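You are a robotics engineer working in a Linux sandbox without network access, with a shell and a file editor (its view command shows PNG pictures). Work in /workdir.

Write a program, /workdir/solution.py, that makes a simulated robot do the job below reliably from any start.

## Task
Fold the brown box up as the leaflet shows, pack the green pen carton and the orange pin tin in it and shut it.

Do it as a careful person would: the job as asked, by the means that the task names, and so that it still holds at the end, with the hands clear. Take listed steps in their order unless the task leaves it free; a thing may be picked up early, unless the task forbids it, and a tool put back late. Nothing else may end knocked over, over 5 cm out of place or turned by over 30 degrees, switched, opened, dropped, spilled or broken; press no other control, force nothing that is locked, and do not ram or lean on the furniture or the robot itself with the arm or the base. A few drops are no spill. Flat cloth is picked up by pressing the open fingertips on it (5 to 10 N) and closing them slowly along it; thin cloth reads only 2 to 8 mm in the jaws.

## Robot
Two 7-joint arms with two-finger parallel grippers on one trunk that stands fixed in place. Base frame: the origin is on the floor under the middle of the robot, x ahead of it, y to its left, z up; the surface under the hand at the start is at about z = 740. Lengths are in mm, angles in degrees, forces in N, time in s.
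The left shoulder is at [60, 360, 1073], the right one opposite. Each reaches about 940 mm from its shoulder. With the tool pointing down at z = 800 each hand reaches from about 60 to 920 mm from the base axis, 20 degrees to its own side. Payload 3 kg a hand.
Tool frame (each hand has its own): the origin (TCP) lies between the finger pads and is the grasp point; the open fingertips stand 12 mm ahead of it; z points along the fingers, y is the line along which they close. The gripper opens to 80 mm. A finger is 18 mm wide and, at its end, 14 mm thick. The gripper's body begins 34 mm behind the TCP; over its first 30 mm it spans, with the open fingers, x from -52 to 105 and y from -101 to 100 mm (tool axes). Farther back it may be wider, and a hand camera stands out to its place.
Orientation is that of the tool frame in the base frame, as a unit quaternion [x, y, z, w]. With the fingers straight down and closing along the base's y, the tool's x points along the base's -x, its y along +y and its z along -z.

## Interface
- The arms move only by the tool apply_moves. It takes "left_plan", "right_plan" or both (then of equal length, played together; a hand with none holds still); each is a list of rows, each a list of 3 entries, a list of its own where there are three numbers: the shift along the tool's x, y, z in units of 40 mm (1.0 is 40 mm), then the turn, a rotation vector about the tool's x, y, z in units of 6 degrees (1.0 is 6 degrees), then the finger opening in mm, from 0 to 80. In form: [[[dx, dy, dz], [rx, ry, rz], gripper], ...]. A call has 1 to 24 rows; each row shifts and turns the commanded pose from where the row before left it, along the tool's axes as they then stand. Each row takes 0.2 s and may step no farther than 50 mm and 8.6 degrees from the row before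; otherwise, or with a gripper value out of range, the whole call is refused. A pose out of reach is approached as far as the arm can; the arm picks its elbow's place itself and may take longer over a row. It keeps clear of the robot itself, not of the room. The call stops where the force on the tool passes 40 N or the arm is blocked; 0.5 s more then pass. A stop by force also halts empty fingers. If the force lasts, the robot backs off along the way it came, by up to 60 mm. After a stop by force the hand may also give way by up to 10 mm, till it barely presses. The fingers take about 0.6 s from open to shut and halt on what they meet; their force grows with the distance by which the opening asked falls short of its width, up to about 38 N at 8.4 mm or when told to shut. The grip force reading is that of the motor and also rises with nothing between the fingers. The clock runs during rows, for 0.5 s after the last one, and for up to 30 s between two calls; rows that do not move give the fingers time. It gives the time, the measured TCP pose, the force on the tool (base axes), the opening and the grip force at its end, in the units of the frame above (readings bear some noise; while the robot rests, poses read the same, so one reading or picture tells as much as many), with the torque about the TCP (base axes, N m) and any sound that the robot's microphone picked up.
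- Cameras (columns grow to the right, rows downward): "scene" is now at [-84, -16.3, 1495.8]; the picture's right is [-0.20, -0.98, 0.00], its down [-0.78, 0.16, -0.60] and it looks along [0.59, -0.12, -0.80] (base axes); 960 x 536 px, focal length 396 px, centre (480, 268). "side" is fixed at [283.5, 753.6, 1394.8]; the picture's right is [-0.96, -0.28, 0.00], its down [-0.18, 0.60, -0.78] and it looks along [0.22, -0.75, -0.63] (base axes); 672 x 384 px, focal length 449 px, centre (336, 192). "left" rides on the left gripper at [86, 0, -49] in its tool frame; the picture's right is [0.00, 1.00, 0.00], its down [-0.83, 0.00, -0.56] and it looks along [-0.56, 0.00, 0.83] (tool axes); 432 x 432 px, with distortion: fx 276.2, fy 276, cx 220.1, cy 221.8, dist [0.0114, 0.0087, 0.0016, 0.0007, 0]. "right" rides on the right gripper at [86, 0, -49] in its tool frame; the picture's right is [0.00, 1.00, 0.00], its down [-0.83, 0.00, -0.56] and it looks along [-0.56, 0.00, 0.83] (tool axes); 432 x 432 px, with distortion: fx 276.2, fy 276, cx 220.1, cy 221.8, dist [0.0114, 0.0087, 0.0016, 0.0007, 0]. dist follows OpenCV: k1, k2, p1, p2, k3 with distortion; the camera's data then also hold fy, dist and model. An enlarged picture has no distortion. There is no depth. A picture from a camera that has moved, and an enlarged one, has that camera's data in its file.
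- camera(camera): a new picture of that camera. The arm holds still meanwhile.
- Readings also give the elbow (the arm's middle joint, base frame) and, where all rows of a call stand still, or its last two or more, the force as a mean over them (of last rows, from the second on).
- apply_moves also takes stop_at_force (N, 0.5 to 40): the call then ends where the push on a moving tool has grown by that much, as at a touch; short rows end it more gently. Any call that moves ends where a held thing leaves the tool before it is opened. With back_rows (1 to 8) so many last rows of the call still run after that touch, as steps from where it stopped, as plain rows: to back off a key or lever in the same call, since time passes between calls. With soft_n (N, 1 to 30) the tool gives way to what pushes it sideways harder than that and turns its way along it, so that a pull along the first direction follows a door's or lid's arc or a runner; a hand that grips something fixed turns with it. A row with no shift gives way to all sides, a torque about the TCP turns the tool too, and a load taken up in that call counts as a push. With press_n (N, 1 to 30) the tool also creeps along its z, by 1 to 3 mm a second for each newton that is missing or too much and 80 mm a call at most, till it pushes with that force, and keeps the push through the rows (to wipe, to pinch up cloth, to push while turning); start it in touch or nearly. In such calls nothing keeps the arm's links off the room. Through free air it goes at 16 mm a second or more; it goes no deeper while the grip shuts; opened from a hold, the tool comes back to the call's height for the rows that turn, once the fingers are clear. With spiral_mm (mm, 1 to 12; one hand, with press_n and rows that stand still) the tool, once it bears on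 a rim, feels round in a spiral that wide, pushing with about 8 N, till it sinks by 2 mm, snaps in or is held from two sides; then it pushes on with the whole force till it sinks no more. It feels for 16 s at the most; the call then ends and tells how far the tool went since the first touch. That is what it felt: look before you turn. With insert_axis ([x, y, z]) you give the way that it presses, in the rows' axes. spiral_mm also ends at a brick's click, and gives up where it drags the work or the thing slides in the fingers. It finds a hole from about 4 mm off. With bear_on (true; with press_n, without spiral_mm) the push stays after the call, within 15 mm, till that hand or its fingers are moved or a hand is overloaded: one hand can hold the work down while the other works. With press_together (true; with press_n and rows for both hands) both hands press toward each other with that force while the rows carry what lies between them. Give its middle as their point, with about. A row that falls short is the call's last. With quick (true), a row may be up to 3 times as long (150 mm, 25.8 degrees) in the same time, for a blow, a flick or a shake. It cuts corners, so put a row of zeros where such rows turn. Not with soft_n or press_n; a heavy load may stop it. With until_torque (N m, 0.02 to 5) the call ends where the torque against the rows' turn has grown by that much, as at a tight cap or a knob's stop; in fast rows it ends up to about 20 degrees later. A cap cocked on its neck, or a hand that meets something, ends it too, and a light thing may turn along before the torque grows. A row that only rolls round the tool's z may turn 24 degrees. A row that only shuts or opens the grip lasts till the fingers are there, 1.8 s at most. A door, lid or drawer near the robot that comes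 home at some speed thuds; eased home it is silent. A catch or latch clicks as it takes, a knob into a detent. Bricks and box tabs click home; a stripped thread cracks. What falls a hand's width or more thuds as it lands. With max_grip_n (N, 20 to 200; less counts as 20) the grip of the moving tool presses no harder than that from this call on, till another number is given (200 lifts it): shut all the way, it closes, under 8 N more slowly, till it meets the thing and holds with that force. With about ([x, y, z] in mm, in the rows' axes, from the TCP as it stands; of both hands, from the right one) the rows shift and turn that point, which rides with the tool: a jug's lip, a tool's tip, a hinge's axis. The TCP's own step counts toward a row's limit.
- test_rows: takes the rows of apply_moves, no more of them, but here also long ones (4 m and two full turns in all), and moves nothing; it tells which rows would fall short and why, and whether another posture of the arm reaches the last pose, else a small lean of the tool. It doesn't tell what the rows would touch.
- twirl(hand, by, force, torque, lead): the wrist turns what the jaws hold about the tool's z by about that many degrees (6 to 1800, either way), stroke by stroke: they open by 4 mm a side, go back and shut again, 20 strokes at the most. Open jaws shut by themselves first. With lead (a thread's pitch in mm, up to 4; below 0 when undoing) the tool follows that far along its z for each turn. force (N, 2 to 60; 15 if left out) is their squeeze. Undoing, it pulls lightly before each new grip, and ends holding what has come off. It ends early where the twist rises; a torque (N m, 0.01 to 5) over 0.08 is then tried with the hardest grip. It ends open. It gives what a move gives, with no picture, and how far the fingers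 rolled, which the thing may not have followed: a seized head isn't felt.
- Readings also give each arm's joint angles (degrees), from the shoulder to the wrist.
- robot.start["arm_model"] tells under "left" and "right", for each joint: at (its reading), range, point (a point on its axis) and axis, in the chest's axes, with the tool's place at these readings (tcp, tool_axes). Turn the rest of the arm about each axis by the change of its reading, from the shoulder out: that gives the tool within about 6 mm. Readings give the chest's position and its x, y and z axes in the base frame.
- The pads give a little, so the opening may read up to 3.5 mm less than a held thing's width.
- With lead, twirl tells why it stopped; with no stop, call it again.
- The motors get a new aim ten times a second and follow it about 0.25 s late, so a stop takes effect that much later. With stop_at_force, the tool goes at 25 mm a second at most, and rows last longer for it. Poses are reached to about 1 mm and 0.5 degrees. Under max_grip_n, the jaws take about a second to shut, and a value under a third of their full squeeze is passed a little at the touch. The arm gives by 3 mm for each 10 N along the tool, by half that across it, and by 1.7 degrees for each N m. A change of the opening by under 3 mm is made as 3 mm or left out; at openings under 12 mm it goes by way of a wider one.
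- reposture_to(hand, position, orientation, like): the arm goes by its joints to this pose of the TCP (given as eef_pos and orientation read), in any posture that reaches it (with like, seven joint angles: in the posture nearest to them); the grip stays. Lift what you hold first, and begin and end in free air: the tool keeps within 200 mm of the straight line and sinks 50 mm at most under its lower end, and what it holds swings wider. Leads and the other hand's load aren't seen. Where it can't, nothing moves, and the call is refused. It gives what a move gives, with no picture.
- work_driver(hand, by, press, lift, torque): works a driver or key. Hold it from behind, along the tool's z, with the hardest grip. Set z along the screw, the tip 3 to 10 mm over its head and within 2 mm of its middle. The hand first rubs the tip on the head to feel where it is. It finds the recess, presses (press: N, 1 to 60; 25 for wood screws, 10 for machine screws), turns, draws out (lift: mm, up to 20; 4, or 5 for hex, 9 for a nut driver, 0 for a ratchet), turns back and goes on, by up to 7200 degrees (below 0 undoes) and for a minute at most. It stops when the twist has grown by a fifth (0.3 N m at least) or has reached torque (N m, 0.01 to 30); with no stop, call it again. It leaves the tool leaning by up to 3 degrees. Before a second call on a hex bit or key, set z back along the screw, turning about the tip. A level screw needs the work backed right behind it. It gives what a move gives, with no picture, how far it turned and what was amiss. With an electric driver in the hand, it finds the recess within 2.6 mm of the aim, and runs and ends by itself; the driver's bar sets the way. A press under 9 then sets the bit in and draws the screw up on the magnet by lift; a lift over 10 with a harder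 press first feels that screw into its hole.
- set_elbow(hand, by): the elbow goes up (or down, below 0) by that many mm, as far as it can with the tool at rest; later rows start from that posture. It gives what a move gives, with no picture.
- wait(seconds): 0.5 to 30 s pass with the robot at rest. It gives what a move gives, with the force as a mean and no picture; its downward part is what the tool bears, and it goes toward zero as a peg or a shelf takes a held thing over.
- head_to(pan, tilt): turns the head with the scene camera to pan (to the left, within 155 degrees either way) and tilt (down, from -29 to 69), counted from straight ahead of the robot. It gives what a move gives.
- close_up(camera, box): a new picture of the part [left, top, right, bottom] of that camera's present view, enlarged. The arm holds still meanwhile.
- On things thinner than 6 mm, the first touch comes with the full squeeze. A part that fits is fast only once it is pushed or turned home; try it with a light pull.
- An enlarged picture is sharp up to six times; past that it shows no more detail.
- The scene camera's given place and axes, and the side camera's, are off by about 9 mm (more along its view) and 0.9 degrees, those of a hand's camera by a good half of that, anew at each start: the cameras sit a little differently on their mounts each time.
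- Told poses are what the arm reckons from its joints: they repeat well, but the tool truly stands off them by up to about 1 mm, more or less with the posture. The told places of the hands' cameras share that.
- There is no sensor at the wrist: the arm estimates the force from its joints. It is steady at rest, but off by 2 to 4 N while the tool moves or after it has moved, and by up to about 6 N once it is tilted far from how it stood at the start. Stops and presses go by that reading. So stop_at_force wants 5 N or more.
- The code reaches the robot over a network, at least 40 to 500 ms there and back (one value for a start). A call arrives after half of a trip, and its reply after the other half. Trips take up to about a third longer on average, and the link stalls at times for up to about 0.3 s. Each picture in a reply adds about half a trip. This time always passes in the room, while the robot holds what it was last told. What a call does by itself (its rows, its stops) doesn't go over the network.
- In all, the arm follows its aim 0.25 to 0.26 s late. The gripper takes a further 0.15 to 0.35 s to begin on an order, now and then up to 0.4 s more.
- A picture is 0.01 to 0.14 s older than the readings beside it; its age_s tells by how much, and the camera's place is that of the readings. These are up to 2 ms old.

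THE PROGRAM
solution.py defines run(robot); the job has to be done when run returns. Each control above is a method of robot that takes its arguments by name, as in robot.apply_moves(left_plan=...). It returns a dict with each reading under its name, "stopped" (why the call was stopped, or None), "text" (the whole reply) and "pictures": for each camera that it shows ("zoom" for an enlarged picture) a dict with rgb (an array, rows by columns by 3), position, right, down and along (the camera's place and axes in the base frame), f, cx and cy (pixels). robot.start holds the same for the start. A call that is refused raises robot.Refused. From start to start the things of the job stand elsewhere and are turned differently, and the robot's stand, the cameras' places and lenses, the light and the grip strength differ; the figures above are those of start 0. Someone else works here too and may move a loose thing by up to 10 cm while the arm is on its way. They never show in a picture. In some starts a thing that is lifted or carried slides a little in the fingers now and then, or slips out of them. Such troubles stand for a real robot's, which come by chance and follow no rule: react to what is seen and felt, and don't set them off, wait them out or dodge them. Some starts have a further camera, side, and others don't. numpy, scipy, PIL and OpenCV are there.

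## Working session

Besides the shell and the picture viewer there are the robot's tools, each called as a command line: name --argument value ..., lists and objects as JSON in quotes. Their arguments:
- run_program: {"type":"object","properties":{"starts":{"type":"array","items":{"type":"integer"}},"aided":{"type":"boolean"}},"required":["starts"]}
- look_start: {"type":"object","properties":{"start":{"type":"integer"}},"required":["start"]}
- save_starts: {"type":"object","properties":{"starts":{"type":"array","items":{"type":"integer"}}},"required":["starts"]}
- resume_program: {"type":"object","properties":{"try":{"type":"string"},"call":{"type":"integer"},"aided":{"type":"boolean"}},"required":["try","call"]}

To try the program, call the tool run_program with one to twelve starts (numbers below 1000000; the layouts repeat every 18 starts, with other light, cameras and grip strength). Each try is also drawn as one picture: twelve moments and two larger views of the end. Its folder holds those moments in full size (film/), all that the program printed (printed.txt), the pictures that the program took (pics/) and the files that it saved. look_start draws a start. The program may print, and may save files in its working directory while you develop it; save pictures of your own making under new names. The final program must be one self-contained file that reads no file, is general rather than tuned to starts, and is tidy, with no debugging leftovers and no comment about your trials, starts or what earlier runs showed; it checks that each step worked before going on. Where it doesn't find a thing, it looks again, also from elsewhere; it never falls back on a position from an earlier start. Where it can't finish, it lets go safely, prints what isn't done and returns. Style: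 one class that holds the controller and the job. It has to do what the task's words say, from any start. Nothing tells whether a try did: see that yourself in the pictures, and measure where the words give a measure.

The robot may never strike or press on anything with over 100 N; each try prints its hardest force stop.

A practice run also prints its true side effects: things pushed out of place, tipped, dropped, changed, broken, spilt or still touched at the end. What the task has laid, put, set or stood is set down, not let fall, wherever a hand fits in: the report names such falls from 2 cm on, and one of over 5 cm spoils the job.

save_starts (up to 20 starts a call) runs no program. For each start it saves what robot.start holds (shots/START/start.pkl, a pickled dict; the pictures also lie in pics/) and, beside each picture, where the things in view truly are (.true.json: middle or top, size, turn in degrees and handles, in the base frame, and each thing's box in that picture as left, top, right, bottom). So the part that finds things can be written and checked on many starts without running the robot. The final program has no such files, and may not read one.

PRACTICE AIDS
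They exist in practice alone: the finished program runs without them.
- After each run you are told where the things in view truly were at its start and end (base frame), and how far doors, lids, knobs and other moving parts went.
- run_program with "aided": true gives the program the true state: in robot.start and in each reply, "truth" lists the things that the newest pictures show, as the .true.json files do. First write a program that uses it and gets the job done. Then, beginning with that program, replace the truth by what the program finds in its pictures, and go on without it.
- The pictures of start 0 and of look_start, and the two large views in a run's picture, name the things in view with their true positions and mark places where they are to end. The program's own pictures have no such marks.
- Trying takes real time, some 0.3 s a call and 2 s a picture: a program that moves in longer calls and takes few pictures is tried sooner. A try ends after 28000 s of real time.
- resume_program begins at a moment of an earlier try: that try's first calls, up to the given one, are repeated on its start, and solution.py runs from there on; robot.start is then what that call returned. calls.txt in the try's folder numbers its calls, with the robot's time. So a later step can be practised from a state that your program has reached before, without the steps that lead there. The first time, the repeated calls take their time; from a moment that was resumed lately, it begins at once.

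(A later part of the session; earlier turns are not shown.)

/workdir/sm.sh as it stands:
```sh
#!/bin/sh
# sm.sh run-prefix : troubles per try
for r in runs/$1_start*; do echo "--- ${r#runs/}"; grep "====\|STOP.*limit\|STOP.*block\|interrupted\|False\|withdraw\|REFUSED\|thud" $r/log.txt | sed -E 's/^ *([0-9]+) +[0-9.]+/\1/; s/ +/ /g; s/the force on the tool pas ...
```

run_program --starts '[1015,2073,2050,2074,2029,2035,2012,2047,606,609,611,612]' --aided true

```text
start 1015: the program ran to its end; ended at 935 s after 468 calls; force stops 0; side effects: none; picture: runs/091_start1015/film.png
truly, at the start (base frame, mm): brown box middle [574.0, 239.0, 742.0], turned 0.0 degrees; green pen carton middle [522.0, -152.0, 749.0], turned -51.0 degrees; brown box inside top [574.0, 240.0, 743.0], turned 0.0 degrees; orange pin tin middle [551.0, -39.0, 749.0], turned 173.0 degrees; brown box left side middle [455.0, 239.0, 742.0], turned to -0.0 degrees (shut 90.0, open 0.0); brown box left back ear middle [455.0, 346.0, 742.0], turned to -0.0 degrees (shut 90.0, open 0.0); brown box back wall middle [574.0, 348.0, 742.0], turned to -0.1 degrees (shut 90.0, open 0.0); brown box left front ear middle [455.0, 131.0, 742.0], turned to 0.0 degrees (shut 90.0, open 0.0); brown box front wall middle [574.0, 129.0, 742.0], turned to 0.0 degrees (shut 90.0, open 0.0); brown box wall top middle [574.0, 99.0, 742.0], turned to -0.0 degrees (shut 90.0, open 0.0); brown box left lid wing middle [466.0, 456.0, 742.0], turned to -0.0 degrees (shut 90.0, open 0.0); brown box right side middle [693.0, 239.0, 742.0], turned to -0.0 degrees (shut 90.0, open 0.0); brown box inner wall middle [574.0, 68.0, 742.0], turned to 0.0 degrees (shut 90.0, open 0.0); brown box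 lid middle [574.0, 452.0, 742.0], turned to 0.1 degrees (shut 90.0, open 0.0); brown box right back ear middle [693.0, 346.0, 742.0], turned to -0.0 degrees (shut 90.0, open 0.0); brown box right front ear middle [693.0, 131.0, 742.0], turned to 0.0 degrees (shut 90.0, open 0.0)
truly, at the end (base frame, mm): brown box middle [501.0, -17.0, 741.0], turned 2.0 degrees; green pen carton middle [503.0, -34.0, 752.0], turned -178.0 degrees; brown box inside top [501.0, -15.0, 743.0], turned 2.0 degrees; orange pin tin middle [500.0, 21.0, 752.0], turned 145.0 degrees; thumb nut middle [680.0, 700.0, 747.0], turned 90.0 degrees
truly, parts that move: brown box left side turns from 90 (shut) to 0 (open) degrees: -0 at the start, -0.1 to 150 on the way, 91 at the end; brown box left back ear turns from 90 (shut) to 0 (open) degrees: -0 at the start, -40.6 to 160.5 on the way, 89.5 at the end; brown box back wall turns from 90 (shut) to 0 (open) degrees: -0.1 at the start, -0.4 to 90.6 on the way, 87.9 at the end; brown box left front ear turns from 90 (shut) to 0 (open) degrees: 0 at the start, -40.7 to 155.9 on the way, 89.6 at the end; brown box front wall turns from 90 (shut) to 0 (open) degrees: 0 at the start, 0 to 90.6 on the way, 89.5 at the end; brown box wall top turns from 90 (shut) to 0 (open) degrees: -0 at the start, -0 to 97.7 on the way, 91.4 at the end; brown box left lid wing turns from 90 (shut) to 0 (open) degrees: -0 at the start, -0 to 164.3 on the way, 95.8 at the end; brown box right side turns from 90 (shut) to 0 (open) degrees: -0 at the start, -0 to 147 on the way, 90.1 at the end
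The box is folded, packed and shut.
calls 468 t 935.2

start 2073: the program ran to its end; ended at 924 s after 470 calls; force stops 0; side effects: none; picture: runs/091_start2073/film.png
truly, at the start (base frame, mm): brown box middle [418.0, 165.0, 742.0], turned 2.0 degrees; green pen carton middle [498.0, -8.0, 752.0], turned -163.0 degrees; brown box inside top [418.0, 167.0, 743.0], turned 2.0 degrees; orange pin tin middle [511.0, -100.0, 749.0], turned 87.0 degrees; brown box right back ear middle [533.0, 277.0, 741.0], turned to 0.0 degrees (shut 90.0, open 0.0); brown box back wall middle [414.0, 274.0, 741.0], turned to 0.0 degrees (shut 90.0, open 0.0); brown box right lid wing middle [519.0, 385.0, 741.0], turned to 0.0 degrees (shut 90.0, open 0.0); brown box right side middle [537.0, 169.0, 742.0], turned to 0.0 degrees (shut 90.0, open 0.0); brown box lid middle [411.0, 378.0, 741.0], turned to 0.0 degrees (shut 90.0, open 0.0); brown box right front ear middle [541.0, 62.0, 741.0], turned to -0.0 degrees (shut 90.0, open 0.0); brown box inner wall middle [424.0, -5.0, 741.0], turned to 0.0 degrees (shut 90.0, open 0.0); brown box left back ear middle [295.0, 268.0, 741.0], turned to 0.0 degrees (shut 90.0, open 0.0); brown box wall top middle [423.0, 25.0, 741.0], turned to -0.0 degrees (shut 90.0, open 0.0); brown box left lid wing middle [302.0, 378.0, 741.0], turned to 0.0 degrees (shut 90.0, open 0.0); brown box lid flap middle [407.0, 477.0, 741.0], turned to 0.0 degrees (shut 90.0, open 0.0); brown box left side middle [299.0, 161.0, 742.0], turned to -0.0 degrees (shut 90.0, open 0.0)
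truly, at the end (base frame, mm): brown box middle [471.0, 101.0, 741.0], turned 1.0 degrees; green pen carton middle [473.0, 84.0, 752.0], turned -179.0 degrees; brown box inside top [471.0, 102.0, 743.0], turned 1.0 degrees; orange pin tin middle [471.0, 139.0, 752.0], turned 59.0 degrees; thumb nut middle [580.0, 800.0, 747.0], turned 90.0 degrees
truly, parts that move: brown box right back ear turns from 90 (shut) to 0 (open) degrees: 0 at the start, -27.9 to 161 on the way, 89.6 at the end; brown box back wall turns from 90 (shut) to 0 (open) degrees: 0 at the start, -0.2 to 90.5 on the way, 87.7 at the end; brown box right lid wing turns from 90 (shut) to 0 (open) degrees: 0 at the start, 0 to 160.2 on the way, 93.2 at the end; brown box right side turns from 90 (shut) to 0 (open) degrees: 0 at the start, 0 to 147 on the way, 89.4 at the end; brown box lid turns from 90 (shut) to 0 (open) degrees: 0 at the start, -0.5 to 92.7 on the way, 92.7 at the end; brown box right front ear turns from 90 (shut) to 0 (open) degrees: -0 at the start, -27.9 to 153.9 on the way, 89.6 at the end; brown box inner wall turns from 90 (shut) to 0 (open) degrees: 0 at the start, -1.1 to 128 on the way, 95.9 at the end; brown box left back ear turns from 90 (shut) to 0 (open) degrees: 0 at the start, -42.4 to 162.9 on the way, 89.5 at the end
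The box is folded, packed and shut.
calls 470 t 923.6

start 2050: the program ran to its end; ended at 887 s after 411 calls; force stops 0; side effects: none; picture: runs/091_start2050/film.png
truly, at the start (base frame, mm): brown box middle [478.0, 103.0, 741.0], turned -8.0 degrees; green pen carton middle [551.0, -151.0, 749.0], turned -4.0 degrees; brown box inside top [478.0, 105.0, 743.0], turned -8.0 degrees; orange pin tin middle [674.0, -100.0, 749.0], turned 89.0 degrees; brown box right back ear middle [611.0, 192.0, 741.0], turned to 0.0 degrees (shut 90.0, open 0.0); brown box back wall middle [494.0, 211.0, 741.0], turned to -0.0 degrees (shut 90.0, open 0.0); brown box right lid wing middle [617.0, 302.0, 741.0], turned to 0.0 degrees (shut 90.0, open 0.0); brown box right side middle [596.0, 86.0, 741.0], turned to 0.0 degrees (shut 90.0, open 0.0); brown box lid middle [509.0, 314.0, 741.0], turned to 0.0 degrees (shut 90.0, open 0.0); box leaflet middle [845.0, 168.0, 873.0], turned -94.0 degrees; brown box right front ear middle [580.0, -20.0, 741.0], turned to -0.0 degrees (shut 90.0, open 0.0); brown box left back ear middle [376.0, 227.0, 741.0], turned to 0.0 degrees (shut 90.0, open 0.0); brown box inner wall middle [453.0, -65.0, 741.0], turned to -0.0 degrees (shut 90.0, open 0.0); brown box lid flap middle [524.0, 413.0, 741.0], turned to 0.0 degrees (shut 90.0, open 0.0); brown box left lid wing middle [403.0, 334.0, 741.0], turned to 0.0 degrees (shut 90.0, open 0.0); brown box left side middle [360.0, 121.0, 741.0], turned to 0.0 degrees (shut 90.0, open 0.0)
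truly, at the end (base frame, mm): brown box middle [479.0, -111.0, 741.0], turned -1.0 degrees; green pen carton middle [479.0, -127.0, 752.0], turned -1.0 degrees; brown box inside top [479.0, -109.0, 743.0], turned -1.0 degrees; orange pin tin middle [480.0, -75.0, 752.0], turned 148.0 degrees; thumb nut middle [630.0, 700.0, 747.0], turned 90.0 degrees; brown box wall top middle [477.0, -189.0, 797.0], turned to 83.9 degrees (shut 90.0, open 0.0)
truly, parts that move: brown box right back ear turns from 90 (shut) to 0 (open) degrees: 0 at the start, -29.9 to 162 on the way, 89.5 at the end; brown box back wall turns from 90 (shut) to 0 (open) degrees: -0 at the start, -0.3 to 90.6 on the way, 87.8 at the end; brown box right lid wing turns from 90 (shut) to 0 (open) degrees: 0 at the start, 0 to 162.1 on the way, 94.9 at the end; brown box right side turns from 90 (shut) to 0 (open) degrees: 0 at the start, 0 to 147.5 on the way, 90.9 at the end; brown box lid turns from 90 (shut) to 0 (open) degrees: 0 at the start, -0.7 to 93.8 on the way, 93.8 at the end; brown box right front ear turns from 90 (shut) to 0 (open) degrees: -0 at the start, -30 to 156.7 on the way, 89.6 at the end; brown box left back ear turns from 90 (shut) to 0 (open) degrees: 0 at the start, -47.4 to 162.1 on the way, 89.5 at the end; brown box inner wall turns from 90 (shut) to 0 (open) degrees: -0 at the start, -0 to 128.1 on the way, 95.3 at the end
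The box is folded, packed and shut.
calls 411 t 886.7

start 2074: the program ran to its end; ended at 960 s after 484 calls; force stops 0; side effects: none; picture: runs/091_start2074/film.png
truly, at the start (base frame, mm): brown box middle [413.0, 92.0, 742.0], turned -17.0 degrees; green pen carton middle [379.0, -244.0, 749.0], turned -30.0 degrees; brown box inside top [413.0, 93.0, 743.0], turned -17.0 degrees; orange pin tin middle [516.0, -177.0, 749.0], turned -36.0 degrees; brown box back wall middle [444.0, 196.0, 742.0], turned to -0.1 degrees (shut 90.0, open 0.0); brown box right back ear middle [558.0, 161.0, 742.0], turned to -0.0 degrees (shut 90.0, open 0.0); brown box right lid wing middle [578.0, 269.0, 742.0], turned to -0.0 degrees (shut 90.0, open 0.0); brown box lid middle [474.0, 296.0, 742.0], turned to 0.1 degrees (shut 90.0, open 0.0); brown box right side middle [527.0, 58.0, 742.0], turned to -0.0 degrees (shut 90.0, open 0.0); box leaflet middle [720.0, 52.0, 873.0], turned -93.0 degrees; brown box right front ear middle [496.0, -45.0, 742.0], turned to 0.0 degrees (shut 90.0, open 0.0); brown box left back ear middle [329.0, 229.0, 742.0], turned to -0.0 degrees (shut 90.0, open 0.0); brown box left lid wing middle [371.0, 330.0, 742.0], turned to -0.0 degrees (shut 90.0, open 0.0); brown box inner wall middle [364.0, -72.0, 742.0], turned to 0.0 degrees (shut 90.0, open 0.0); brown box lid flap middle [502.0, 391.0, 741.0], turned to -0.0 degrees (shut 90.0, open 0.0); brown box left side middle [299.0, 125.0, 742.0], turned to -0.0 degrees (shut 90.0, open 0.0)
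truly, at the end (base frame, mm): brown box middle [370.0, 37.0, 741.0], turned 2.0 degrees; green pen carton middle [371.0, 20.0, 752.0], turned 1.0 degrees; brown box inside top [370.0, 38.0, 743.0], turned 2.0 degrees; orange pin tin middle [370.0, 72.0, 752.0], turned 56.0 degrees; thumb nut middle [530.0, 600.0, 747.0], turned 90.0 degrees; die spring middle [610.0, 600.0, 752.0], turned 90.0 degrees; press bar middle [710.0, 600.0, 760.0], turned -94.0 degrees
truly, parts that move: brown box back wall turns from 90 (shut) to 0 (open) degrees: -0.1 at the start, -1.2 to 90.6 on the way, 87.8 at the end; brown box right back ear turns from 90 (shut) to 0 (open) degrees: -0 at the start, -43.6 to 163.9 on the way, 89.5 at the end; brown box right lid wing turns from 90 (shut) to 0 (open) degrees: -0 at the start, -0 to 164.6 on the way, 96.2 at the end; brown box lid turns from 90 (shut) to 0 (open) degrees: 0.1 at the start, -0.7 to 93.8 on the way, 93.8 at the end; brown box right side turns from 90 (shut) to 0 (open) degrees: -0 at the start, -0 to 150.8 on the way, 91 at the end; brown box right front ear turns from 90 (shut) to 0 (open) degrees: 0 at the start, -43.6 to 157.1 on the way, 89.6 at the end; brown box left back ear turns from 90 (shut) to 0 (open) degrees: -0 at the start, -41.2 to 162.7 on the way, 89.6 at the end; brown box left lid wing turns from 90 (shut) to 0 (open) degrees: -0 at the start, -0 to 161.5 on the way, 94.4 at the end
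The box is folded, packed and shut.
calls 484 t 959.8

start 2029: the program ran to its end; ended at 1143 s after 480 calls; force stops 0; side effects: none; picture: runs/091_start2029/film.png
truly, at the start (base frame, mm): brown box middle [410.0, 121.0, 741.0], turned -18.0 degrees; green pen carton middle [497.0, -131.0, 749.0], turned -155.0 degrees; brown box inside top [410.0, 123.0, 743.0], turned -18.0 degrees; orange pin tin middle [640.0, -177.0, 749.0], turned -40.0 degrees; box leaflet middle [779.0, 276.0, 873.0], turned -71.0 degrees; brown box right back ear middle [556.0, 188.0, 741.0], turned to 0.0 degrees (shut 90.0, open 0.0); brown box right lid wing middle [578.0, 295.0, 741.0], turned to 0.0 degrees (shut 90.0, open 0.0); brown box right side middle [523.0, 85.0, 741.0], turned to -0.0 degrees (shut 90.0, open 0.0); brown box back wall middle [443.0, 225.0, 741.0], turned to -0.0 degrees (shut 90.0, open 0.0); brown box lid middle [474.0, 324.0, 741.0], turned to 0.0 degrees (shut 90.0, open 0.0); brown box right front ear middle [491.0, -17.0, 741.0], turned to -0.0 degrees (shut 90.0, open 0.0); brown box inner wall middle [358.0, -42.0, 741.0], turned to -0.0 degrees (shut 90.0, open 0.0); brown box lid flap middle [504.0, 419.0, 741.0], turned to 0.0 degrees (shut 90.0, open 0.0); brown box wall top middle [367.0, -13.0, 741.0], turned to -0.0 degrees (shut 90.0, open 0.0); brown box front wall middle [377.0, 17.0, 741.0], turned to -0.0 degrees (shut 90.0, open 0.0); brown box left back ear middle [329.0, 259.0, 741.0], turned to 0.0 degrees (shut 90.0, open 0.0)
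truly, at the end (base frame, mm): brown box middle [438.0, -81.0, 741.0], turned 1.0 degrees; green pen carton middle [442.0, -98.0, 752.0], turned -179.0 degrees; brown box inside top [438.0, -79.0, 743.0], turned 1.0 degrees; orange pin tin middle [438.0, -44.0, 752.0], turned -66.0 degrees; thumb nut middle [580.0, 700.0, 747.0], turned 90.0 degrees; die spring middle [660.0, 700.0, 752.0], turned 90.0 degrees
truly, parts that move: brown box right back ear turns from 90 (shut) to 0 (open) degrees: 0 at the start, -29.6 to 160.6 on the way, 89.5 at the end; brown box right lid wing turns from 90 (shut) to 0 (open) degrees: 0 at the start, 0 to 163.5 on the way, 95.9 at the end; brown box right side turns from 90 (shut) to 0 (open) degrees: -0 at the start, -0 to 147.4 on the way, 91 at the end; brown box back wall turns from 90 (shut) to 0 (open) degrees: -0 at the start, -0.2 to 90.6 on the way, 87.8 at the end; brown box lid turns from 90 (shut) to 0 (open) degrees: 0 at the start, -0.7 to 93.9 on the way, 93.9 at the end; brown box right front ear turns from 90 (shut) to 0 (open) degrees: -0 at the start, -29.7 to 154 on the way, 89.6 at the end; brown box inner wall turns from 90 (shut) to 0 (open) degrees: -0 at the start, -0 to 127.5 on the way, 95.3 at the end; brown box lid flap turns from 90 (shut) to 0 (open) degrees: 0 at the start, 0 to 108.5 on the way, 86 at the end
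The box is folded, packed and shut.
calls 480 t 1143.1

start 2035: the program ran to its end; ended at 812 s after 391 calls; force stops 0; side effects: none; picture: runs/091_start2035/film.png
truly, at the start (base frame, mm): brown box middle [479.0, 23.0, 741.0], turned 1.0 degrees; green pen carton middle [638.0, -214.0, 749.0], turned 41.0 degrees; brown box inside top [479.0, 25.0, 743.0], turned 1.0 degrees; orange pin tin middle [756.0, -207.0, 749.0], turned 170.0 degrees; brown box back wall middle [477.0, 132.0, 741.0], turned to -0.0 degrees (shut 90.0, open 0.0); brown box right side middle [599.0, 25.0, 741.0], turned to -0.0 degrees (shut 90.0, open 0.0); brown box left side middle [360.0, 20.0, 741.0], turned to -0.0 degrees (shut 90.0, open 0.0); brown box right back ear middle [596.0, 133.0, 741.0], turned to 0.0 degrees (shut 90.0, open 0.0); brown box left back ear middle [358.0, 128.0, 741.0], turned to 0.0 degrees (shut 90.0, open 0.0); brown box front wall middle [482.0, -86.0, 741.0], turned to -0.0 degrees (shut 90.0, open 0.0); brown box lid middle [475.0, 236.0, 741.0], turned to 0.0 degrees (shut 90.0, open 0.0); brown box wall top middle [482.0, -117.0, 741.0], turned to -0.0 degrees (shut 90.0, open 0.0); brown box right front ear middle [601.0, -82.0, 741.0], turned to -0.0 degrees (shut 90.0, open 0.0); brown box left front ear middle [363.0, -87.0, 741.0], turned to -0.0 degrees (shut 90.0, open 0.0); brown box right lid wing middle [583.0, 242.0, 741.0], turned to 0.0 degrees (shut 90.0, open 0.0); brown box left lid wing middle [367.0, 237.0, 741.0], turned to 0.0 degrees (shut 90.0, open 0.0)
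truly, at the end (base frame, mm): brown box middle [488.0, -104.0, 741.0], turned -1.0 degrees; green pen carton middle [489.0, -122.0, 752.0], turned -1.0 degrees; brown box inside top [488.0, -102.0, 743.0], turned -1.0 degrees; orange pin tin middle [490.0, -66.0, 752.0], turned -146.0 degrees; thumb nut middle [680.0, 600.0, 747.0], turned 90.0 degrees
truly, parts that move: brown box back wall turns from 90 (shut) to 0 (open) degrees: -0 at the start, -0.3 to 90.6 on the way, 87.9 at the end; brown box right side turns from 90 (shut) to 0 (open) degrees: -0 at the start, -0 to 147.3 on the way, 90.8 at the end; brown box left side turns from 90 (shut) to 0 (open) degrees: -0 at the start, -3.2 to 151.8 on the way, 90.8 at the end; brown box right back ear turns from 90 (shut) to 0 (open) degrees: 0 at the start, -29.3 to 161.5 on the way, 89.5 at the end; brown box left back ear turns from 90 (shut) to 0 (open) degrees: 0 at the start, -47.5 to 172 on the way, 89.5 at the end; brown box front wall turns from 90 (shut) to 0 (open) degrees: -0 at the start, -0.1 to 90.5 on the way, 89.5 at the end; brown box lid turns from 90 (shut) to 0 (open) degrees: 0 at the start, -0.8 to 94.6 on the way, 94.6 at the end; brown box wall top turns from 90 (shut) to 0 (open) degrees: -0 at the start, -0 to 90.7 on the way, 83.3 at the end
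The box is folded, packed and shut.
calls 391 t 811.8

start 2012: the program ran to its end; ended at 968 s after 407 calls; force stops 0; side effects: none; picture: runs/091_start2012/film.png
truly, at the start (base frame, mm): brown box middle [580.0, 28.0, 741.0], turned -13.0 degrees; green pen carton middle [502.0, -152.0, 752.0], turned 168.0 degrees; brown box inside top [580.0, 29.0, 743.0], turned -13.0 degrees; orange pin tin middle [712.0, -192.0, 749.0], turned 134.0 degrees; brown box left back ear middle [488.0, 159.0, 741.0], turned to 0.0 degrees (shut 90.0, open 0.0); brown box left lid wing middle [523.0, 263.0, 741.0], turned to 0.0 degrees (shut 90.0, open 0.0); brown box back wall middle [604.0, 134.0, 741.0], turned to 0.0 degrees (shut 90.0, open 0.0); brown box lid middle [627.0, 236.0, 741.0], turned to 0.0 degrees (shut 90.0, open 0.0); brown box left side middle [464.0, 54.0, 741.0], turned to 0.0 degrees (shut 90.0, open 0.0); brown box lid flap middle [650.0, 332.0, 741.0], turned to 0.0 degrees (shut 90.0, open 0.0); brown box right back ear middle [720.0, 106.0, 741.0], turned to 0.0 degrees (shut 90.0, open 0.0); brown box right lid wing middle [734.0, 215.0, 741.0], turned to 0.0 degrees (shut 90.0, open 0.0); brown box left front ear middle [440.0, -51.0, 742.0], turned to -0.0 degrees (shut 90.0, open 0.0); brown box inner wall middle [542.0, -139.0, 741.0], turned to 0.0 degrees (shut 90.0, open 0.0); brown box right side middle [696.0, 1.0, 742.0], turned to -0.0 degrees (shut 90.0, open 0.0); brown box front wall middle [555.0, -79.0, 741.0], turned to -0.0 degrees (shut 90.0, open 0.0)
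truly, at the end (base frame, mm): brown box middle [501.0, -87.0, 741.0], turned 0.0 degrees; green pen carton middle [503.0, -104.0, 752.0], turned 180.0 degrees; brown box inside top [501.0, -85.0, 743.0], turned 0.0 degrees; orange pin tin middle [502.0, -51.0, 752.0], turned 179.0 degrees; thumb nut middle [680.0, 650.0, 747.0], turned 90.0 degrees
truly, parts that move: brown box left back ear turns from 90 (shut) to 0 (open) degrees: 0 at the start, -40 to 161.4 on the way, 89.5 at the end; brown box left lid wing turns from 90 (shut) to 0 (open) degrees: 0 at the start, -0.1 to 163.6 on the way, 95.9 at the end; brown box back wall turns from 90 (shut) to 0 (open) degrees: 0 at the start, -0.3 to 90.6 on the way, 87.8 at the end; brown box lid turns from 90 (shut) to 0 (open) degrees: 0 at the start, -0.5 to 93.5 on the way, 93.5 at the end; brown box left side turns from 90 (shut) to 0 (open) degrees: 0 at the start, 0 to 149.8 on the way, 90.3 at the end; brown box lid flap turns from 90 (shut) to 0 (open) degrees: 0 at the start, -0.1 to 109.2 on the way, 86.3 at the end; brown box right back ear turns from 90 (shut) to 0 (open) degrees: 0 at the start, -38 to 162.2 on the way, 89.5 at the end; brown box right lid wing turns from 90 (shut) to 0 (open) degrees: 0 at the start, 0 to 160.7 on the way, 94.3 at the end
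The box is folded, packed and shut.
calls 407 t 967.6

start 2047: the program ran to its end; ended at 972 s after 490 calls; force stops 0; side effects: none; picture: runs/091_start2047/film.png
truly, at the start (base frame, mm): brown box middle [410.0, 121.0, 741.0], turned -18.0 degrees; green pen carton middle [497.0, -132.0, 749.0], turned -155.0 degrees; brown box inside top [410.0, 122.0, 743.0], turned -18.0 degrees; orange pin tin middle [640.0, -177.0, 749.0], turned -40.0 degrees; brown box right lid wing middle [578.0, 295.0, 741.0], turned to 0.0 degrees (shut 90.0, open 0.0); box leaflet middle [779.0, 276.0, 873.0], turned -71.0 degrees; brown box right back ear middle [556.0, 187.0, 741.0], turned to 0.0 degrees (shut 90.0, open 0.0); brown box lid middle [474.0, 324.0, 741.0], turned to 0.0 degrees (shut 90.0, open 0.0); brown box back wall middle [443.0, 225.0, 741.0], turned to -0.0 degrees (shut 90.0, open 0.0); brown box lid flap middle [504.0, 419.0, 741.0], turned to 0.0 degrees (shut 90.0, open 0.0); brown box right side middle [523.0, 85.0, 741.0], turned to -0.0 degrees (shut 90.0, open 0.0); brown box left lid wing middle [372.0, 360.0, 741.0], turned to 0.0 degrees (shut 90.0, open 0.0); brown box left back ear middle [329.0, 259.0, 741.0], turned to 0.0 degrees (shut 90.0, open 0.0); brown box left side middle [296.0, 157.0, 741.0], turned to -0.0 degrees (shut 90.0, open 0.0); brown box right front ear middle [491.0, -18.0, 741.0], turned to -0.0 degrees (shut 90.0, open 0.0); brown box front wall middle [377.0, 17.0, 741.0], turned to -0.0 degrees (shut 90.0, open 0.0)
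truly, at the end (base frame, mm): brown box middle [441.0, -82.0, 741.0], turned 1.0 degrees; green pen carton middle [442.0, -100.0, 752.0], turned -179.0 degrees; brown box inside top [441.0, -80.0, 743.0], turned 1.0 degrees; orange pin tin middle [440.0, -45.0, 752.0], turned -54.0 degrees; thumb nut middle [580.0, 700.0, 747.0], turned 90.0 degrees; die spring middle [660.0, 700.0, 752.0], turned 90.0 degrees
truly, parts that move: brown box right lid wing turns from 90 (shut) to 0 (open) degrees: 0 at the start, 0 to 159.7 on the way, 93.1 at the end; brown box right back ear turns from 90 (shut) to 0 (open) degrees: 0 at the start, -36.8 to 162.1 on the way, 89.5 at the end; brown box lid turns from 90 (shut) to 0 (open) degrees: 0 at the start, -0.6 to 94 on the way, 94 at the end; brown box back wall turns from 90 (shut) to 0 (open) degrees: -0 at the start, -0.2 to 90.6 on the way, 87.8 at the end; brown box lid flap turns from 90 (shut) to 0 (open) degrees: 0 at the start, 0 to 109.1 on the way, 85.8 at the end; brown box right side turns from 90 (shut) to 0 (open) degrees: -0 at the start, -0 to 149.1 on the way, 90.4 at the end; brown box left lid wing turns from 90 (shut) to 0 (open) degrees: 0 at the start, 0 to 163.2 on the way, 95.1 at the end; brown box left back ear turns from 90 (shut) to 0 (open) degrees: 0 at the start, -29.9 to 160.1 on the way, 89.5 at the end
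The box is folded, packed and shut.
calls 490 t 971.7

start 606: the program ran to its end; ended at 907 s after 446 calls; force stops 0; side effects: none; picture: runs/091_start606/film.png
truly, at the start (base frame, mm): brown box middle [441.0, 186.0, 742.0], turned -11.0 degrees; green pen carton middle [420.0, -125.0, 749.0], turned -156.0 degrees; brown box inside top [441.0, 187.0, 743.0], turned -11.0 degrees; orange pin tin middle [622.0, -49.0, 749.0], turned 139.0 degrees; brown box right lid wing middle [588.0, 378.0, 742.0], turned to -0.0 degrees (shut 90.0, open 0.0); brown box right back ear middle [578.0, 269.0, 742.0], turned to -0.0 degrees (shut 90.0, open 0.0); brown box lid middle [481.0, 395.0, 742.0], turned to 0.1 degrees (shut 90.0, open 0.0); brown box back wall middle [461.0, 293.0, 742.0], turned to -0.1 degrees (shut 90.0, open 0.0); box leaflet middle [766.0, 269.0, 873.0], turned -105.0 degrees; brown box right side middle [558.0, 164.0, 742.0], turned to -0.0 degrees (shut 90.0, open 0.0); brown box lid flap middle [499.0, 493.0, 741.0], turned to -0.0 degrees (shut 90.0, open 0.0); brown box left lid wing middle [375.0, 419.0, 742.0], turned to -0.0 degrees (shut 90.0, open 0.0); brown box left back ear middle [344.0, 314.0, 742.0], turned to -0.0 degrees (shut 90.0, open 0.0); brown box left side middle [324.0, 208.0, 742.0], turned to -0.0 degrees (shut 90.0, open 0.0); brown box inner wall middle [409.0, 18.0, 742.0], turned to 0.0 degrees (shut 90.0, open 0.0); brown box right front ear middle [538.0, 58.0, 742.0], turned to 0.0 degrees (shut 90.0, open 0.0)
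truly, at the end (base frame, mm): brown box middle [391.0, 21.0, 741.0], turned 1.0 degrees; green pen carton middle [395.0, 3.0, 752.0], turned -179.0 degrees; brown box inside top [391.0, 23.0, 743.0], turned 1.0 degrees; orange pin tin middle [391.0, 60.0, 752.0], turned 155.0 degrees; thumb nut middle [580.0, 700.0, 747.0], turned 90.0 degrees; die spring middle [660.0, 700.0, 752.0], turned 90.0 degrees
truly, parts that move: brown box right lid wing turns from 90 (shut) to 0 (open) degrees: -0 at the start, -0 to 159.9 on the way, 93.3 at the end; brown box right back ear turns from 90 (shut) to 0 (open) degrees: -0 at the start, -31.4 to 161.2 on the way, 89.5 at the end; brown box lid turns from 90 (shut) to 0 (open) degrees: 0.1 at the start, -0.6 to 94.6 on the way, 94.6 at the end; brown box back wall turns from 90 (shut) to 0 (open) degrees: -0.1 at the start, -0.2 to 90.5 on the way, 87.9 at the end; brown box right side turns from 90 (shut) to 0 (open) degrees: -0 at the start, -0 to 147.8 on the way, 91 at the end; brown box lid flap turns from 90 (shut) to 0 (open) degrees: -0 at the start, -0 to 108 on the way, 85.2 at the end; brown box left lid wing turns from 90 (shut) to 0 (open) degrees: -0 at the start, -0 to 162.9 on the way, 95 at the end; brown box left back ear turns from 90 (shut) to 0 (open) degrees: -0 at the start, -41.2 to 162.8 on the way, 89.5 at the end
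The box is folded, packed and shut.
calls 445 t 907.1

start 609: the program ran to its end; ended at 951 s after 423 calls; force stops 0; side effects: none; picture: runs/091_start609/film.png
truly, at the start (base frame, mm): brown box middle [449.0, 3.0, 742.0], turned -20.0 degrees; green pen carton middle [443.0, -193.0, 752.0], turned -118.0 degrees; brown box inside top [450.0, 4.0, 743.0], turned -20.0 degrees; orange pin tin middle [616.0, -180.0, 749.0], turned -162.0 degrees; brown box right lid wing middle [626.0, 168.0, 741.0], turned to 0.0 degrees (shut 90.0, open 0.0); brown box lid middle [523.0, 203.0, 741.0], turned to 0.0 degrees (shut 90.0, open 0.0); brown box right front ear middle [523.0, -140.0, 742.0], turned to -0.0 degrees (shut 90.0, open 0.0); brown box inner wall middle [389.0, -157.0, 741.0], turned to 0.0 degrees (shut 90.0, open 0.0); brown box lid flap middle [558.0, 296.0, 741.0], turned to 0.0 degrees (shut 90.0, open 0.0); brown box wall top middle [400.0, -129.0, 741.0], turned to 0.0 degrees (shut 90.0, open 0.0); brown box right back ear middle [598.0, 62.0, 741.0], turned to 0.0 degrees (shut 90.0, open 0.0); brown box back wall middle [487.0, 105.0, 741.0], turned to 0.0 degrees (shut 90.0, open 0.0); brown box front wall middle [411.0, -100.0, 741.0], turned to -0.0 degrees (shut 90.0, open 0.0); brown box left lid wing middle [423.0, 244.0, 741.0], turned to 0.0 degrees (shut 90.0, open 0.0); brown box left back ear middle [375.0, 145.0, 741.0], turned to 0.0 degrees (shut 90.0, open 0.0); brown box right side middle [561.0, -39.0, 742.0], turned to 0.0 degrees (shut 90.0, open 0.0)
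truly, at the end (base frame, mm): brown box middle [530.0, -42.0, 741.0], turned 1.0 degrees; green pen carton middle [534.0, -59.0, 752.0], turned -179.0 degrees; brown box inside top [530.0, -40.0, 743.0], turned 1.0 degrees; orange pin tin middle [531.0, -7.0, 752.0], turned -116.0 degrees; thumb nut middle [580.0, 650.0, 747.0], turned 90.0 degrees; die spring middle [660.0, 650.0, 752.0], turned 90.0 degrees
truly, parts that move: brown box right lid wing turns from 90 (shut) to 0 (open) degrees: 0 at the start, 0 to 164.4 on the way, 96.3 at the end; brown box lid turns from 90 (shut) to 0 (open) degrees: 0 at the start, -0.7 to 94.6 on the way, 94.6 at the end; brown box right front ear turns from 90 (shut) to 0 (open) degrees: -0 at the start, -29 to 155.5 on the way, 89.6 at the end; brown box inner wall turns from 90 (shut) to 0 (open) degrees: 0 at the start, 0 to 126.8 on the way, 94.7 at the end; brown box lid flap turns from 90 (shut) to 0 (open) degrees: 0 at the start, 0 to 110.5 on the way, 85.2 at the end; brown box wall top turns from 90 (shut) to 0 (open) degrees: 0 at the start, 0 to 90.6 on the way, 84.5 at the end; brown box right back ear turns from 90 (shut) to 0 (open) degrees: 0 at the start, -29 to 161 on the way, 89.5 at the end; brown box back wall turns from 90 (shut) to 0 (open) degrees: 0 at the start, -0.4 to 90.6 on the way, 87.9 at the end
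The box is folded, packed and shut.
calls 423 t 950.8

start 611: the program ran to its end; ended at 890 s after 449 calls; force stops 1, the hardest at 40 N; side effects: none; picture: runs/091_start611/film.png
truly, at the start (base frame, mm): brown box middle [448.0, 276.0, 741.0], turned -13.0 degrees; green pen carton middle [404.0, -44.0, 749.0], turned 102.0 degrees; brown box inside top [449.0, 278.0, 743.0], turned -13.0 degrees; orange pin tin middle [624.0, 46.0, 749.0], turned 79.0 degrees; brown box lid middle [497.0, 484.0, 741.0], turned to 0.0 degrees (shut 90.0, open 0.0); brown box left lid wing middle [392.0, 512.0, 741.0], turned to 0.0 degrees (shut 90.0, open 0.0); brown box lid flap middle [519.0, 580.0, 741.0], turned to 0.0 degrees (shut 90.0, open 0.0); brown box back wall middle [473.0, 382.0, 741.0], turned to -0.0 degrees (shut 90.0, open 0.0); brown box right lid wing middle [603.0, 463.0, 741.0], turned to 0.0 degrees (shut 90.0, open 0.0); brown box left back ear middle [357.0, 408.0, 741.0], turned to 0.0 degrees (shut 90.0, open 0.0); brown box right front ear middle [540.0, 144.0, 741.0], turned to -0.0 degrees (shut 90.0, open 0.0); brown box right back ear middle [589.0, 354.0, 741.0], turned to 0.0 degrees (shut 90.0, open 0.0); box leaflet middle [855.0, 193.0, 873.0], turned -105.0 degrees; brown box inner wall middle [410.0, 110.0, 741.0], turned to -0.0 degrees (shut 90.0, open 0.0); brown box left side middle [332.0, 303.0, 741.0], turned to 0.0 degrees (shut 90.0, open 0.0); brown box wall top middle [417.0, 139.0, 741.0], turned to -0.0 degrees (shut 90.0, open 0.0)
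truly, at the end (base frame, mm): brown box middle [510.0, 69.0, 741.0], turned 0.0 degrees; green pen carton middle [514.0, 51.0, 752.0], turned 0.0 degrees; brown box inside top [510.0, 70.0, 743.0], turned 0.0 degrees; orange pin tin middle [512.0, 104.0, 752.0], turned 138.0 degrees; thumb nut middle [580.0, 800.0, 747.0], turned 90.0 degrees
truly, parts that move: brown box lid turns from 90 (shut) to 0 (open) degrees: 0 at the start, -0.6 to 94.4 on the way, 94.4 at the end; brown box left lid wing turns from 90 (shut) to 0 (open) degrees: 0 at the start, 0 to 161.4 on the way, 94.3 at the end; brown box lid flap turns from 90 (shut) to 0 (open) degrees: 0 at the start, 0 to 109.8 on the way, 85.4 at the end; brown box back wall turns from 90 (shut) to 0 (open) degrees: -0 at the start, -0.3 to 90.6 on the way, 87.9 at the end; brown box right lid wing turns from 90 (shut) to 0 (open) degrees: 0 at the start, 0 to 162.9 on the way, 95.2 at the end; brown box left back ear turns from 90 (shut) to 0 (open) degrees: 0 at the start, -42 to 161.8 on the way, 89.5 at the end; brown box right front ear turns from 90 (shut) to 0 (open) degrees: -0 at the start, -30.7 to 153.9 on the way, 89.6 at the end; brown box right back ear turns from 90 (shut) to 0 (open) degrees: 0 at the start, -30.6 to 162 on the way, 89.5 at the end
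The box is folded, packed and shut.
calls 449 t 890.0

start 612: the program ran to its end; ended at 1000 s after 422 calls; force stops 0; side effects: none; picture: runs/091_start612/film.png
truly, at the start (base frame, mm): brown box middle [574.0, 65.0, 741.0], turned -14.0 degrees; green pen carton middle [402.0, -190.0, 749.0], turned 144.0 degrees; brown box inside top [575.0, 67.0, 743.0], turned -14.0 degrees; orange pin tin middle [562.0, -185.0, 749.0], turned 175.0 degrees; brown box right back ear middle [716.0, 140.0, 741.0], turned to 0.0 degrees (shut 90.0, open 0.0); brown box back wall middle [601.0, 171.0, 741.0], turned to -0.0 degrees (shut 90.0, open 0.0); brown box right lid wing middle [732.0, 249.0, 741.0], turned to 0.0 degrees (shut 90.0, open 0.0); brown box lid middle [626.0, 272.0, 741.0], turned to 0.0 degrees (shut 90.0, open 0.0); box leaflet middle [871.0, 55.0, 873.0], turned -97.0 degrees; brown box right side middle [690.0, 36.0, 741.0], turned to 0.0 degrees (shut 90.0, open 0.0); brown box left back ear middle [485.0, 198.0, 741.0], turned to 0.0 degrees (shut 90.0, open 0.0); brown box left lid wing middle [522.0, 302.0, 741.0], turned to 0.0 degrees (shut 90.0, open 0.0); brown box lid flap middle [650.0, 368.0, 741.0], turned to 0.0 degrees (shut 90.0, open 0.0); brown box left side middle [459.0, 94.0, 741.0], turned to 0.0 degrees (shut 90.0, open 0.0); brown box right front ear middle [664.0, -68.0, 741.0], turned to -0.0 degrees (shut 90.0, open 0.0); brown box inner wall middle [533.0, -100.0, 741.0], turned to -0.0 degrees (shut 90.0, open 0.0)
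truly, at the end (base frame, mm): brown box middle [475.0, -49.0, 741.0], turned -12.0 degrees; green pen carton middle [472.0, -66.0, 752.0], turned 168.0 degrees; brown box inside top [476.0, -47.0, 743.0], turned -12.0 degrees; orange pin tin middle [484.0, -14.0, 752.0], turned -107.0 degrees; thumb nut middle [580.0, 650.0, 747.0], turned 90.0 degrees; die spring middle [660.0, 650.0, 752.0], turned 90.0 degrees
truly, parts that move: brown box right back ear turns from 90 (shut) to 0 (open) degrees: 0 at the start, -36.4 to 162 on the way, 89.5 at the end; brown box back wall turns from 90 (shut) to 0 (open) degrees: -0 at the start, -0.4 to 90.6 on the way, 87.8 at the end; brown box right lid wing turns from 90 (shut) to 0 (open) degrees: 0 at the start, 0 to 162 on the way, 95.1 at the end; brown box lid turns from 90 (shut) to 0 (open) degrees: 0 at the start, -0.8 to 93.5 on the way, 93.5 at the end; brown box right side turns from 90 (shut) to 0 (open) degrees: 0 at the start, 0 to 149 on the way, 91 at the end; brown box left back ear turns from 90 (shut) to 0 (open) degrees: 0 at the start, -42.8 to 160.2 on the way, 89.5 at the end; brown box left lid wing turns from 90 (shut) to 0 (open) degrees: 0 at the start, 0 to 162.5 on the way, 95.4 at the end; brown box lid flap turns from 90 (shut) to 0 (open) degrees: 0 at the start, 0 to 106.6 on the way, 86.4 at the end
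The box is folded, packed and shut.
calls 422 t 999.3
```

```bash
cd /workdir; cp -r src /tmp/src_091; ./sm.sh 091
```

```text
--- 091_start1015
[0@0] [1@23] [2@25] [3@89] [4@126] [5@160] [6@247] [7@281] [8@305] [9@331] [10@369] [11@400] [12@420] [13@438] 
--- 091_start2012
[0@0] [1@23] [2@25] [3@66] [4@102] [5@136] [6@194] [7@228] [8@252] [9@281] [10@308] [11@339] [12@359] [13@377] 
--- 091_start2029
[0@0] [1@23] [2@25] [3@67] [4@91] [5@125] 
   155 interrupted: the right hand falls short 
   156 > withdraw [5@168] [6@260] [7@294] [8@318] [9@345] [10@381] [11@412] [12@432] [13@450] 
--- 091_start2035
[0@0] [1@23] [2@25] [3@54] [4@79] [5@113] [6@167] [7@201] [8@225] [9@266] [10@292] [11@323] [12@343] [13@361] 
--- 091_start2047
[0@0] 
   3 match scene False [1@23] [2@25] [3@67] [4@91] [5@125] 
   156 interrupted: the right hand falls short 
   157 > withdraw [5@169] [6@252] [7@286] [8@311] [9@338] [10@374] [11@405] 
   413 interrupted: the green pen carton isn't well in the fingers 
   413 > withdraw [11@419] [12@442] [13@460] 
--- 091_start2050
[0@0] [1@23] [2@25] [3@67] [4@104] [5@138] [6@192] [7@226] [8@250] [9@287] [10@312] [11@343] [12@363] [13@381] 
--- 091_start2073
[0@0] [1@23] [2@25] 
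   87 => False [2@87] [3@114] [4@150] [5@184] [6@248] [7@282] [8@307] [9@333] [10@371] [11@402] [12@422] [13@440] 
--- 091_start2074
[0@0] [1@23] [2@25] [3@80] [4@117] [5@162] [6@221] 
   242 interrupted: the left hand falls short 
   242 > withdraw [6@253] [7@298] [8@322] [9@348] [10@385] [11@416] [12@436] [13@454] 
--- 091_start606
[0@0] 
   3 match scene False [1@23] [2@25] 
   26 REFUSED reposture_to it found no way there; nothing moved [3@80] [4@116] [5@150] [6@204] [7@238] [8@263] [9@308] [10@346] [11@377] [12@397] [13@415] 
--- 091_start609
[0@0] [1@23] [2@25] [3@81] [4@105] [5@139] [6@203] [7@237] [8@261] [9@298] [10@324] [11@355] [12@375] [13@393] 
--- 091_start611
[0@0] [1@23] [2@25] [3@91] [4@127] [5@161] [6@227] [7@261] [8@285] 
   301 STOP row 3 (right hand): LIMIT at 40 N [9@313] [10@350] [11@381] [12@401] [13@419] 
--- 091_start612
[0@0] [1@23] [2@25] [3@79] [4@114] [5@148] [6@211] [7@245] [8@269] [9@294] [10@321] [11@352] [12@372] [13@392] 
```

View /workdir/runs/086_start1011/film.png

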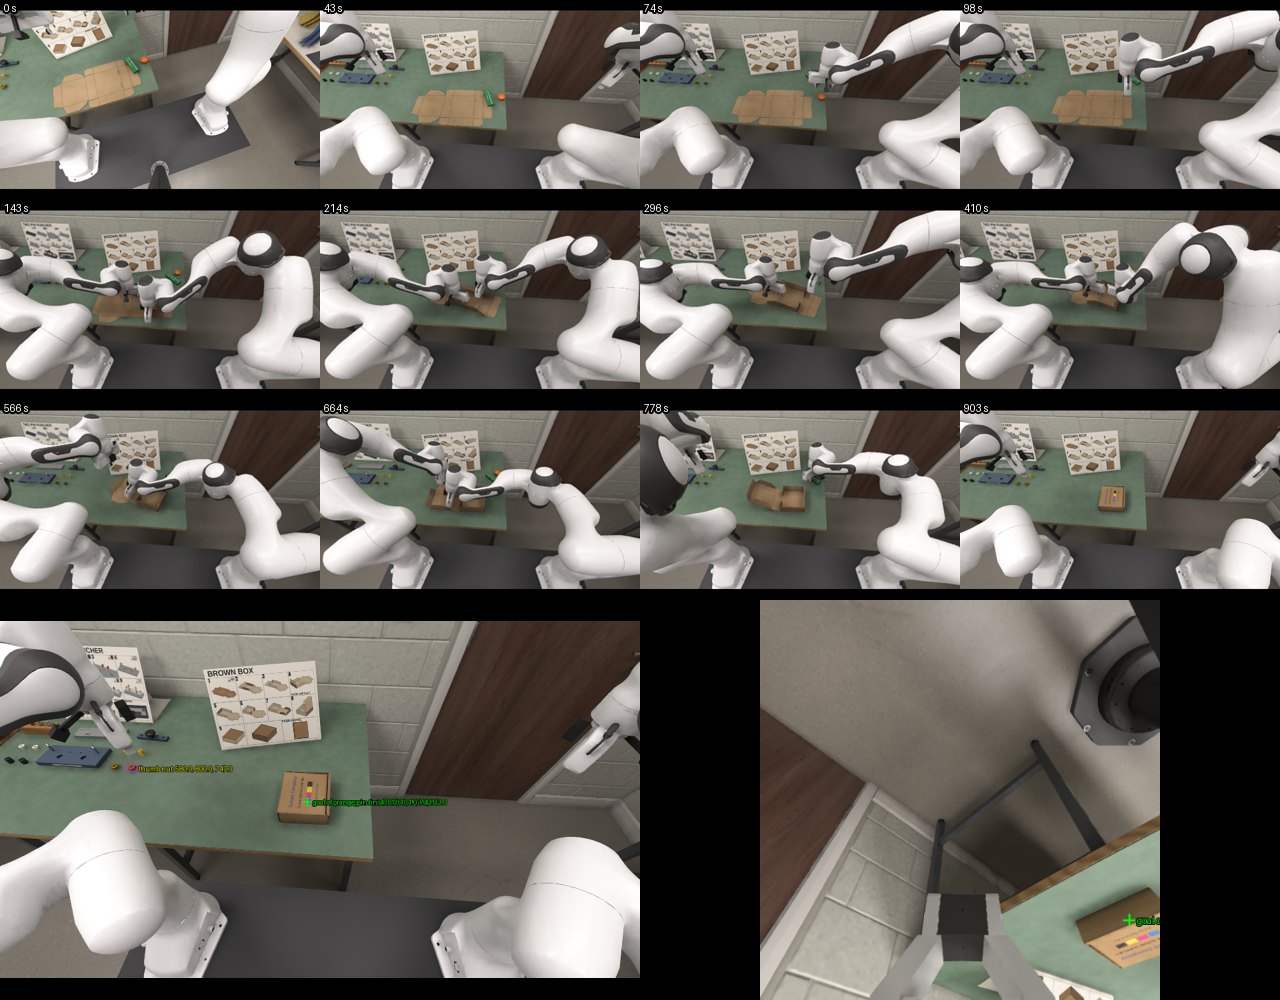

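```bash
cd /workdir && awk '$1>=125 && $1<=160' runs/091_start2029/log.txt | sed -E 's/^ *([0-9]+) +[0-9.]+/\1/; s/  +/ /g' | grep -v " ~ " | cut -c1-260 | head -40; echo; awk '$1>=221 && $1<=256' runs/091_start2074/log.txt | sed -E 's/^ *([0-9]+) +[0-9.]+/\1/; s/  +/ /g' | grep -v " ~ " | cut -c1-260 | head -30
```

```text
125 match right True est [410.1 117.9 -17.4] LS=88 LFE=90 LBE=-17 RS=87 RFE=87 RBE=-14 | err [ 0.4 -0.6 0.2] 
125 => True est [410.1 117.9 -17.4] LS=88 LFE=90 LBE=-17 RS=87 RFE=87 RBE=-14 | err [ 0.4 -0.6 0.2] 
125 ==== 5 rolling the front wall over them
125 route [410. 118. -17.] F23 [ 460. -120. 0.] BE28 LF28 LLW24 RLW26 L31
126 > hold left [ 0. 148. 3.] 80
129 . l cmd [ 0. 148. 0.7] off [-0.7 0. 2.6] a0.4 F [-2. 2. 12.] o 79.9 g0
130 . l cmd [ 0. 148. -3.2] off [-0.7 0. 6.4] a0.4 F [-4. 2. 20.] o 79.9 g0
131 ! left hand out of reach, approached as far as the arm can: row 1
131 joints [-81, 98, 74, 145, -108, 88, 48] [-52, 43, 99, 142, -51, 59, 11] [ -0. 148. 3.] [ -0. -160. 201.]
131 elbow left [ 212. 648. 1089.] [ 185. 654. 1004.] tip [ 0.3 0.2 -0. ] F [-3. 3. 22.]
133 match right True est [409.9 118.1 -17.4] LS=88 LFE=90 LBE=-17 RS=87 RFE=87 RBE=-14 | err [ 0.1 -0.5 0.1] 
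133 > lift_front_wall
133 > push_edge right [ -0. -196.3 -0. ] [-0. -1. -0.] 3.4
137 . r cmd [ -0. -205.7 0.5] off [ 0. -3.3 1.6] a0.4 F [ 1. -9. 2.] o 0.0 g20
137 = (array([ 0. , -205.7, 0.5]), np.float64(3.266688770712932))
140 > curl_front_wall
144 . r cmd [ -0. -182.4 30. ] off [-0.1 -1.8 2.8] a0.3 F [-0. -8. 4.] o 0.0 g20
146 > raise_front_wall
153 match right True est [410.5 119.1 -17.3] FW=34 WT=17 IW=49 LS=88 LFE=90 LBE=-17 RS=87 RFE=87 RBE=-14 | err [0.3 0.5 0.1] IW=57 WT=6
153 > roll_front_wall
155 ! right hand out of reach, approached as far as the arm can: row 13 (row 13: joint 6 at its end (1 is at the shoulder); short by 5.0 mm and 2.0 degrees)
155 joints [-81, 98, 74, 145, -108, 87, 48] [-8, 39, 46, 157, 0, -33, 41] [ 0. 147. 3.] [ 1. -142. 51.]
155 interrupted: the right hand falls short
156 > withdraw

221 match right True est [400.8 48.3 0.3] FW=90 WT=39 IW=117 LS=91 LFE=90 LBE=-19 RS=90 RFE=90 RBE=-20 | err [ 0.6 -0.2 -0.1] WT=93 IW=86
221 => True est [400.8 48.3 0.3] FW=90 WT=90 IW=90 LS=90 LFE=90 LBE=-19 RS=90 RFE=90 RBE=-20 | err [ 0.6 -0.2 -0.1] IW=86
221 ==== 6 folding the back ears in
221 route [ 410. -200. 12.] BE32 LF28 LLW34 RLW27 [ 410. -200. 0.] L37
221 > drag [ 410. -200. 12.]
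225 match right True est [400.6 48.6 0.4] FW=90 WT=90 IW=90 LS=91 LFE=90 LBE=-19 RS=90 RFE=90 RBE=-20 | err [1. 0. 0.1] IW=86
225 > pinch right [ 0. -78.5 17. ] 9.0
233 match right True est [ 409.1 -201. 11.8] FW=91 WT=90 IW=90 LS=91 LFE=90 LBE=-20 RS=90 RFE=90 RBE=-20 | err [ 0.5 -0. -0.1] 
233 route [ 409. -201. 12.] BE31 LF29 LLW33 RLW26 [ 410. -200. 0.] L37
233 > hold right [ 0. -71.4 62.7] 60
236 . r cmd [ -0. -71.4 55.6] off [ 0.1 -1.4 6. ] a0.2 F [-4. 1. 20.] o 60.0 g0
237 elbow right [ 196. -363. 1370.] [ 155. -102. 1250.] tip [0.4 0.1 0.3] F [-1. 0. 18.]
239 posture left [-47. 37. 102. 135. -42. 62. 3.]
241 match left True est [ 408.1 -200.7 12.4] FW=91 WT=90 IW=90 LS=91 LFE=90 LBE=-21 RS=91 RFE=90 RBE=-21 | err [-0.7 0.4 0.3] 
241 > fold_ear left left back
242 ! left hand out of reach, approached as far as the arm can: row 3 (row 3: the arm would meet the other arm; short by 17.0 mm and 0.0 degrees)
242 joints [-20, 34, 76, 136, -50, 47, 14] [87, 53, -78, 150, 90, 81, -161] [-47. 160. 143.] [ 1. -73. 62.]
242 interrupted: the left hand falls short
242 > withdraw
243 . r cmd [ 0.2 -72. 55.6] off [ 0.9 -1.5 6.6] a0.1 F [0. 0. 2.] o 75.6 g0 j [ 87. 53. -78. 150. 90. 81. -161.]
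244 . r cmd [ 0.9 -90.9 92.6] off [-1.6 0.7 -5.9] a0.2 F [-1. -0. -3.] o 76.0 g0 j [ 87. 52. -84. 150. 85. 82. -161.]
245 . r cmd [ 0.9 -90.9 92.6] off [-1.8 0.6 -5.8] a0.2 F [-1. 0. -3.] o 80.0 g0 j [ 87. 52. -84. 150. 85. 82. -161.]
253 ==== 6 folding the back ears in
253 route [ 450. -130. 12.] BE32 LF26 LLW26 [370. 40. 0.] RLW30 L34
253 > drag [ 450. -130. 12.]
255 posture right [-113. 46. 121. 152. -43. 64. -62.]
```

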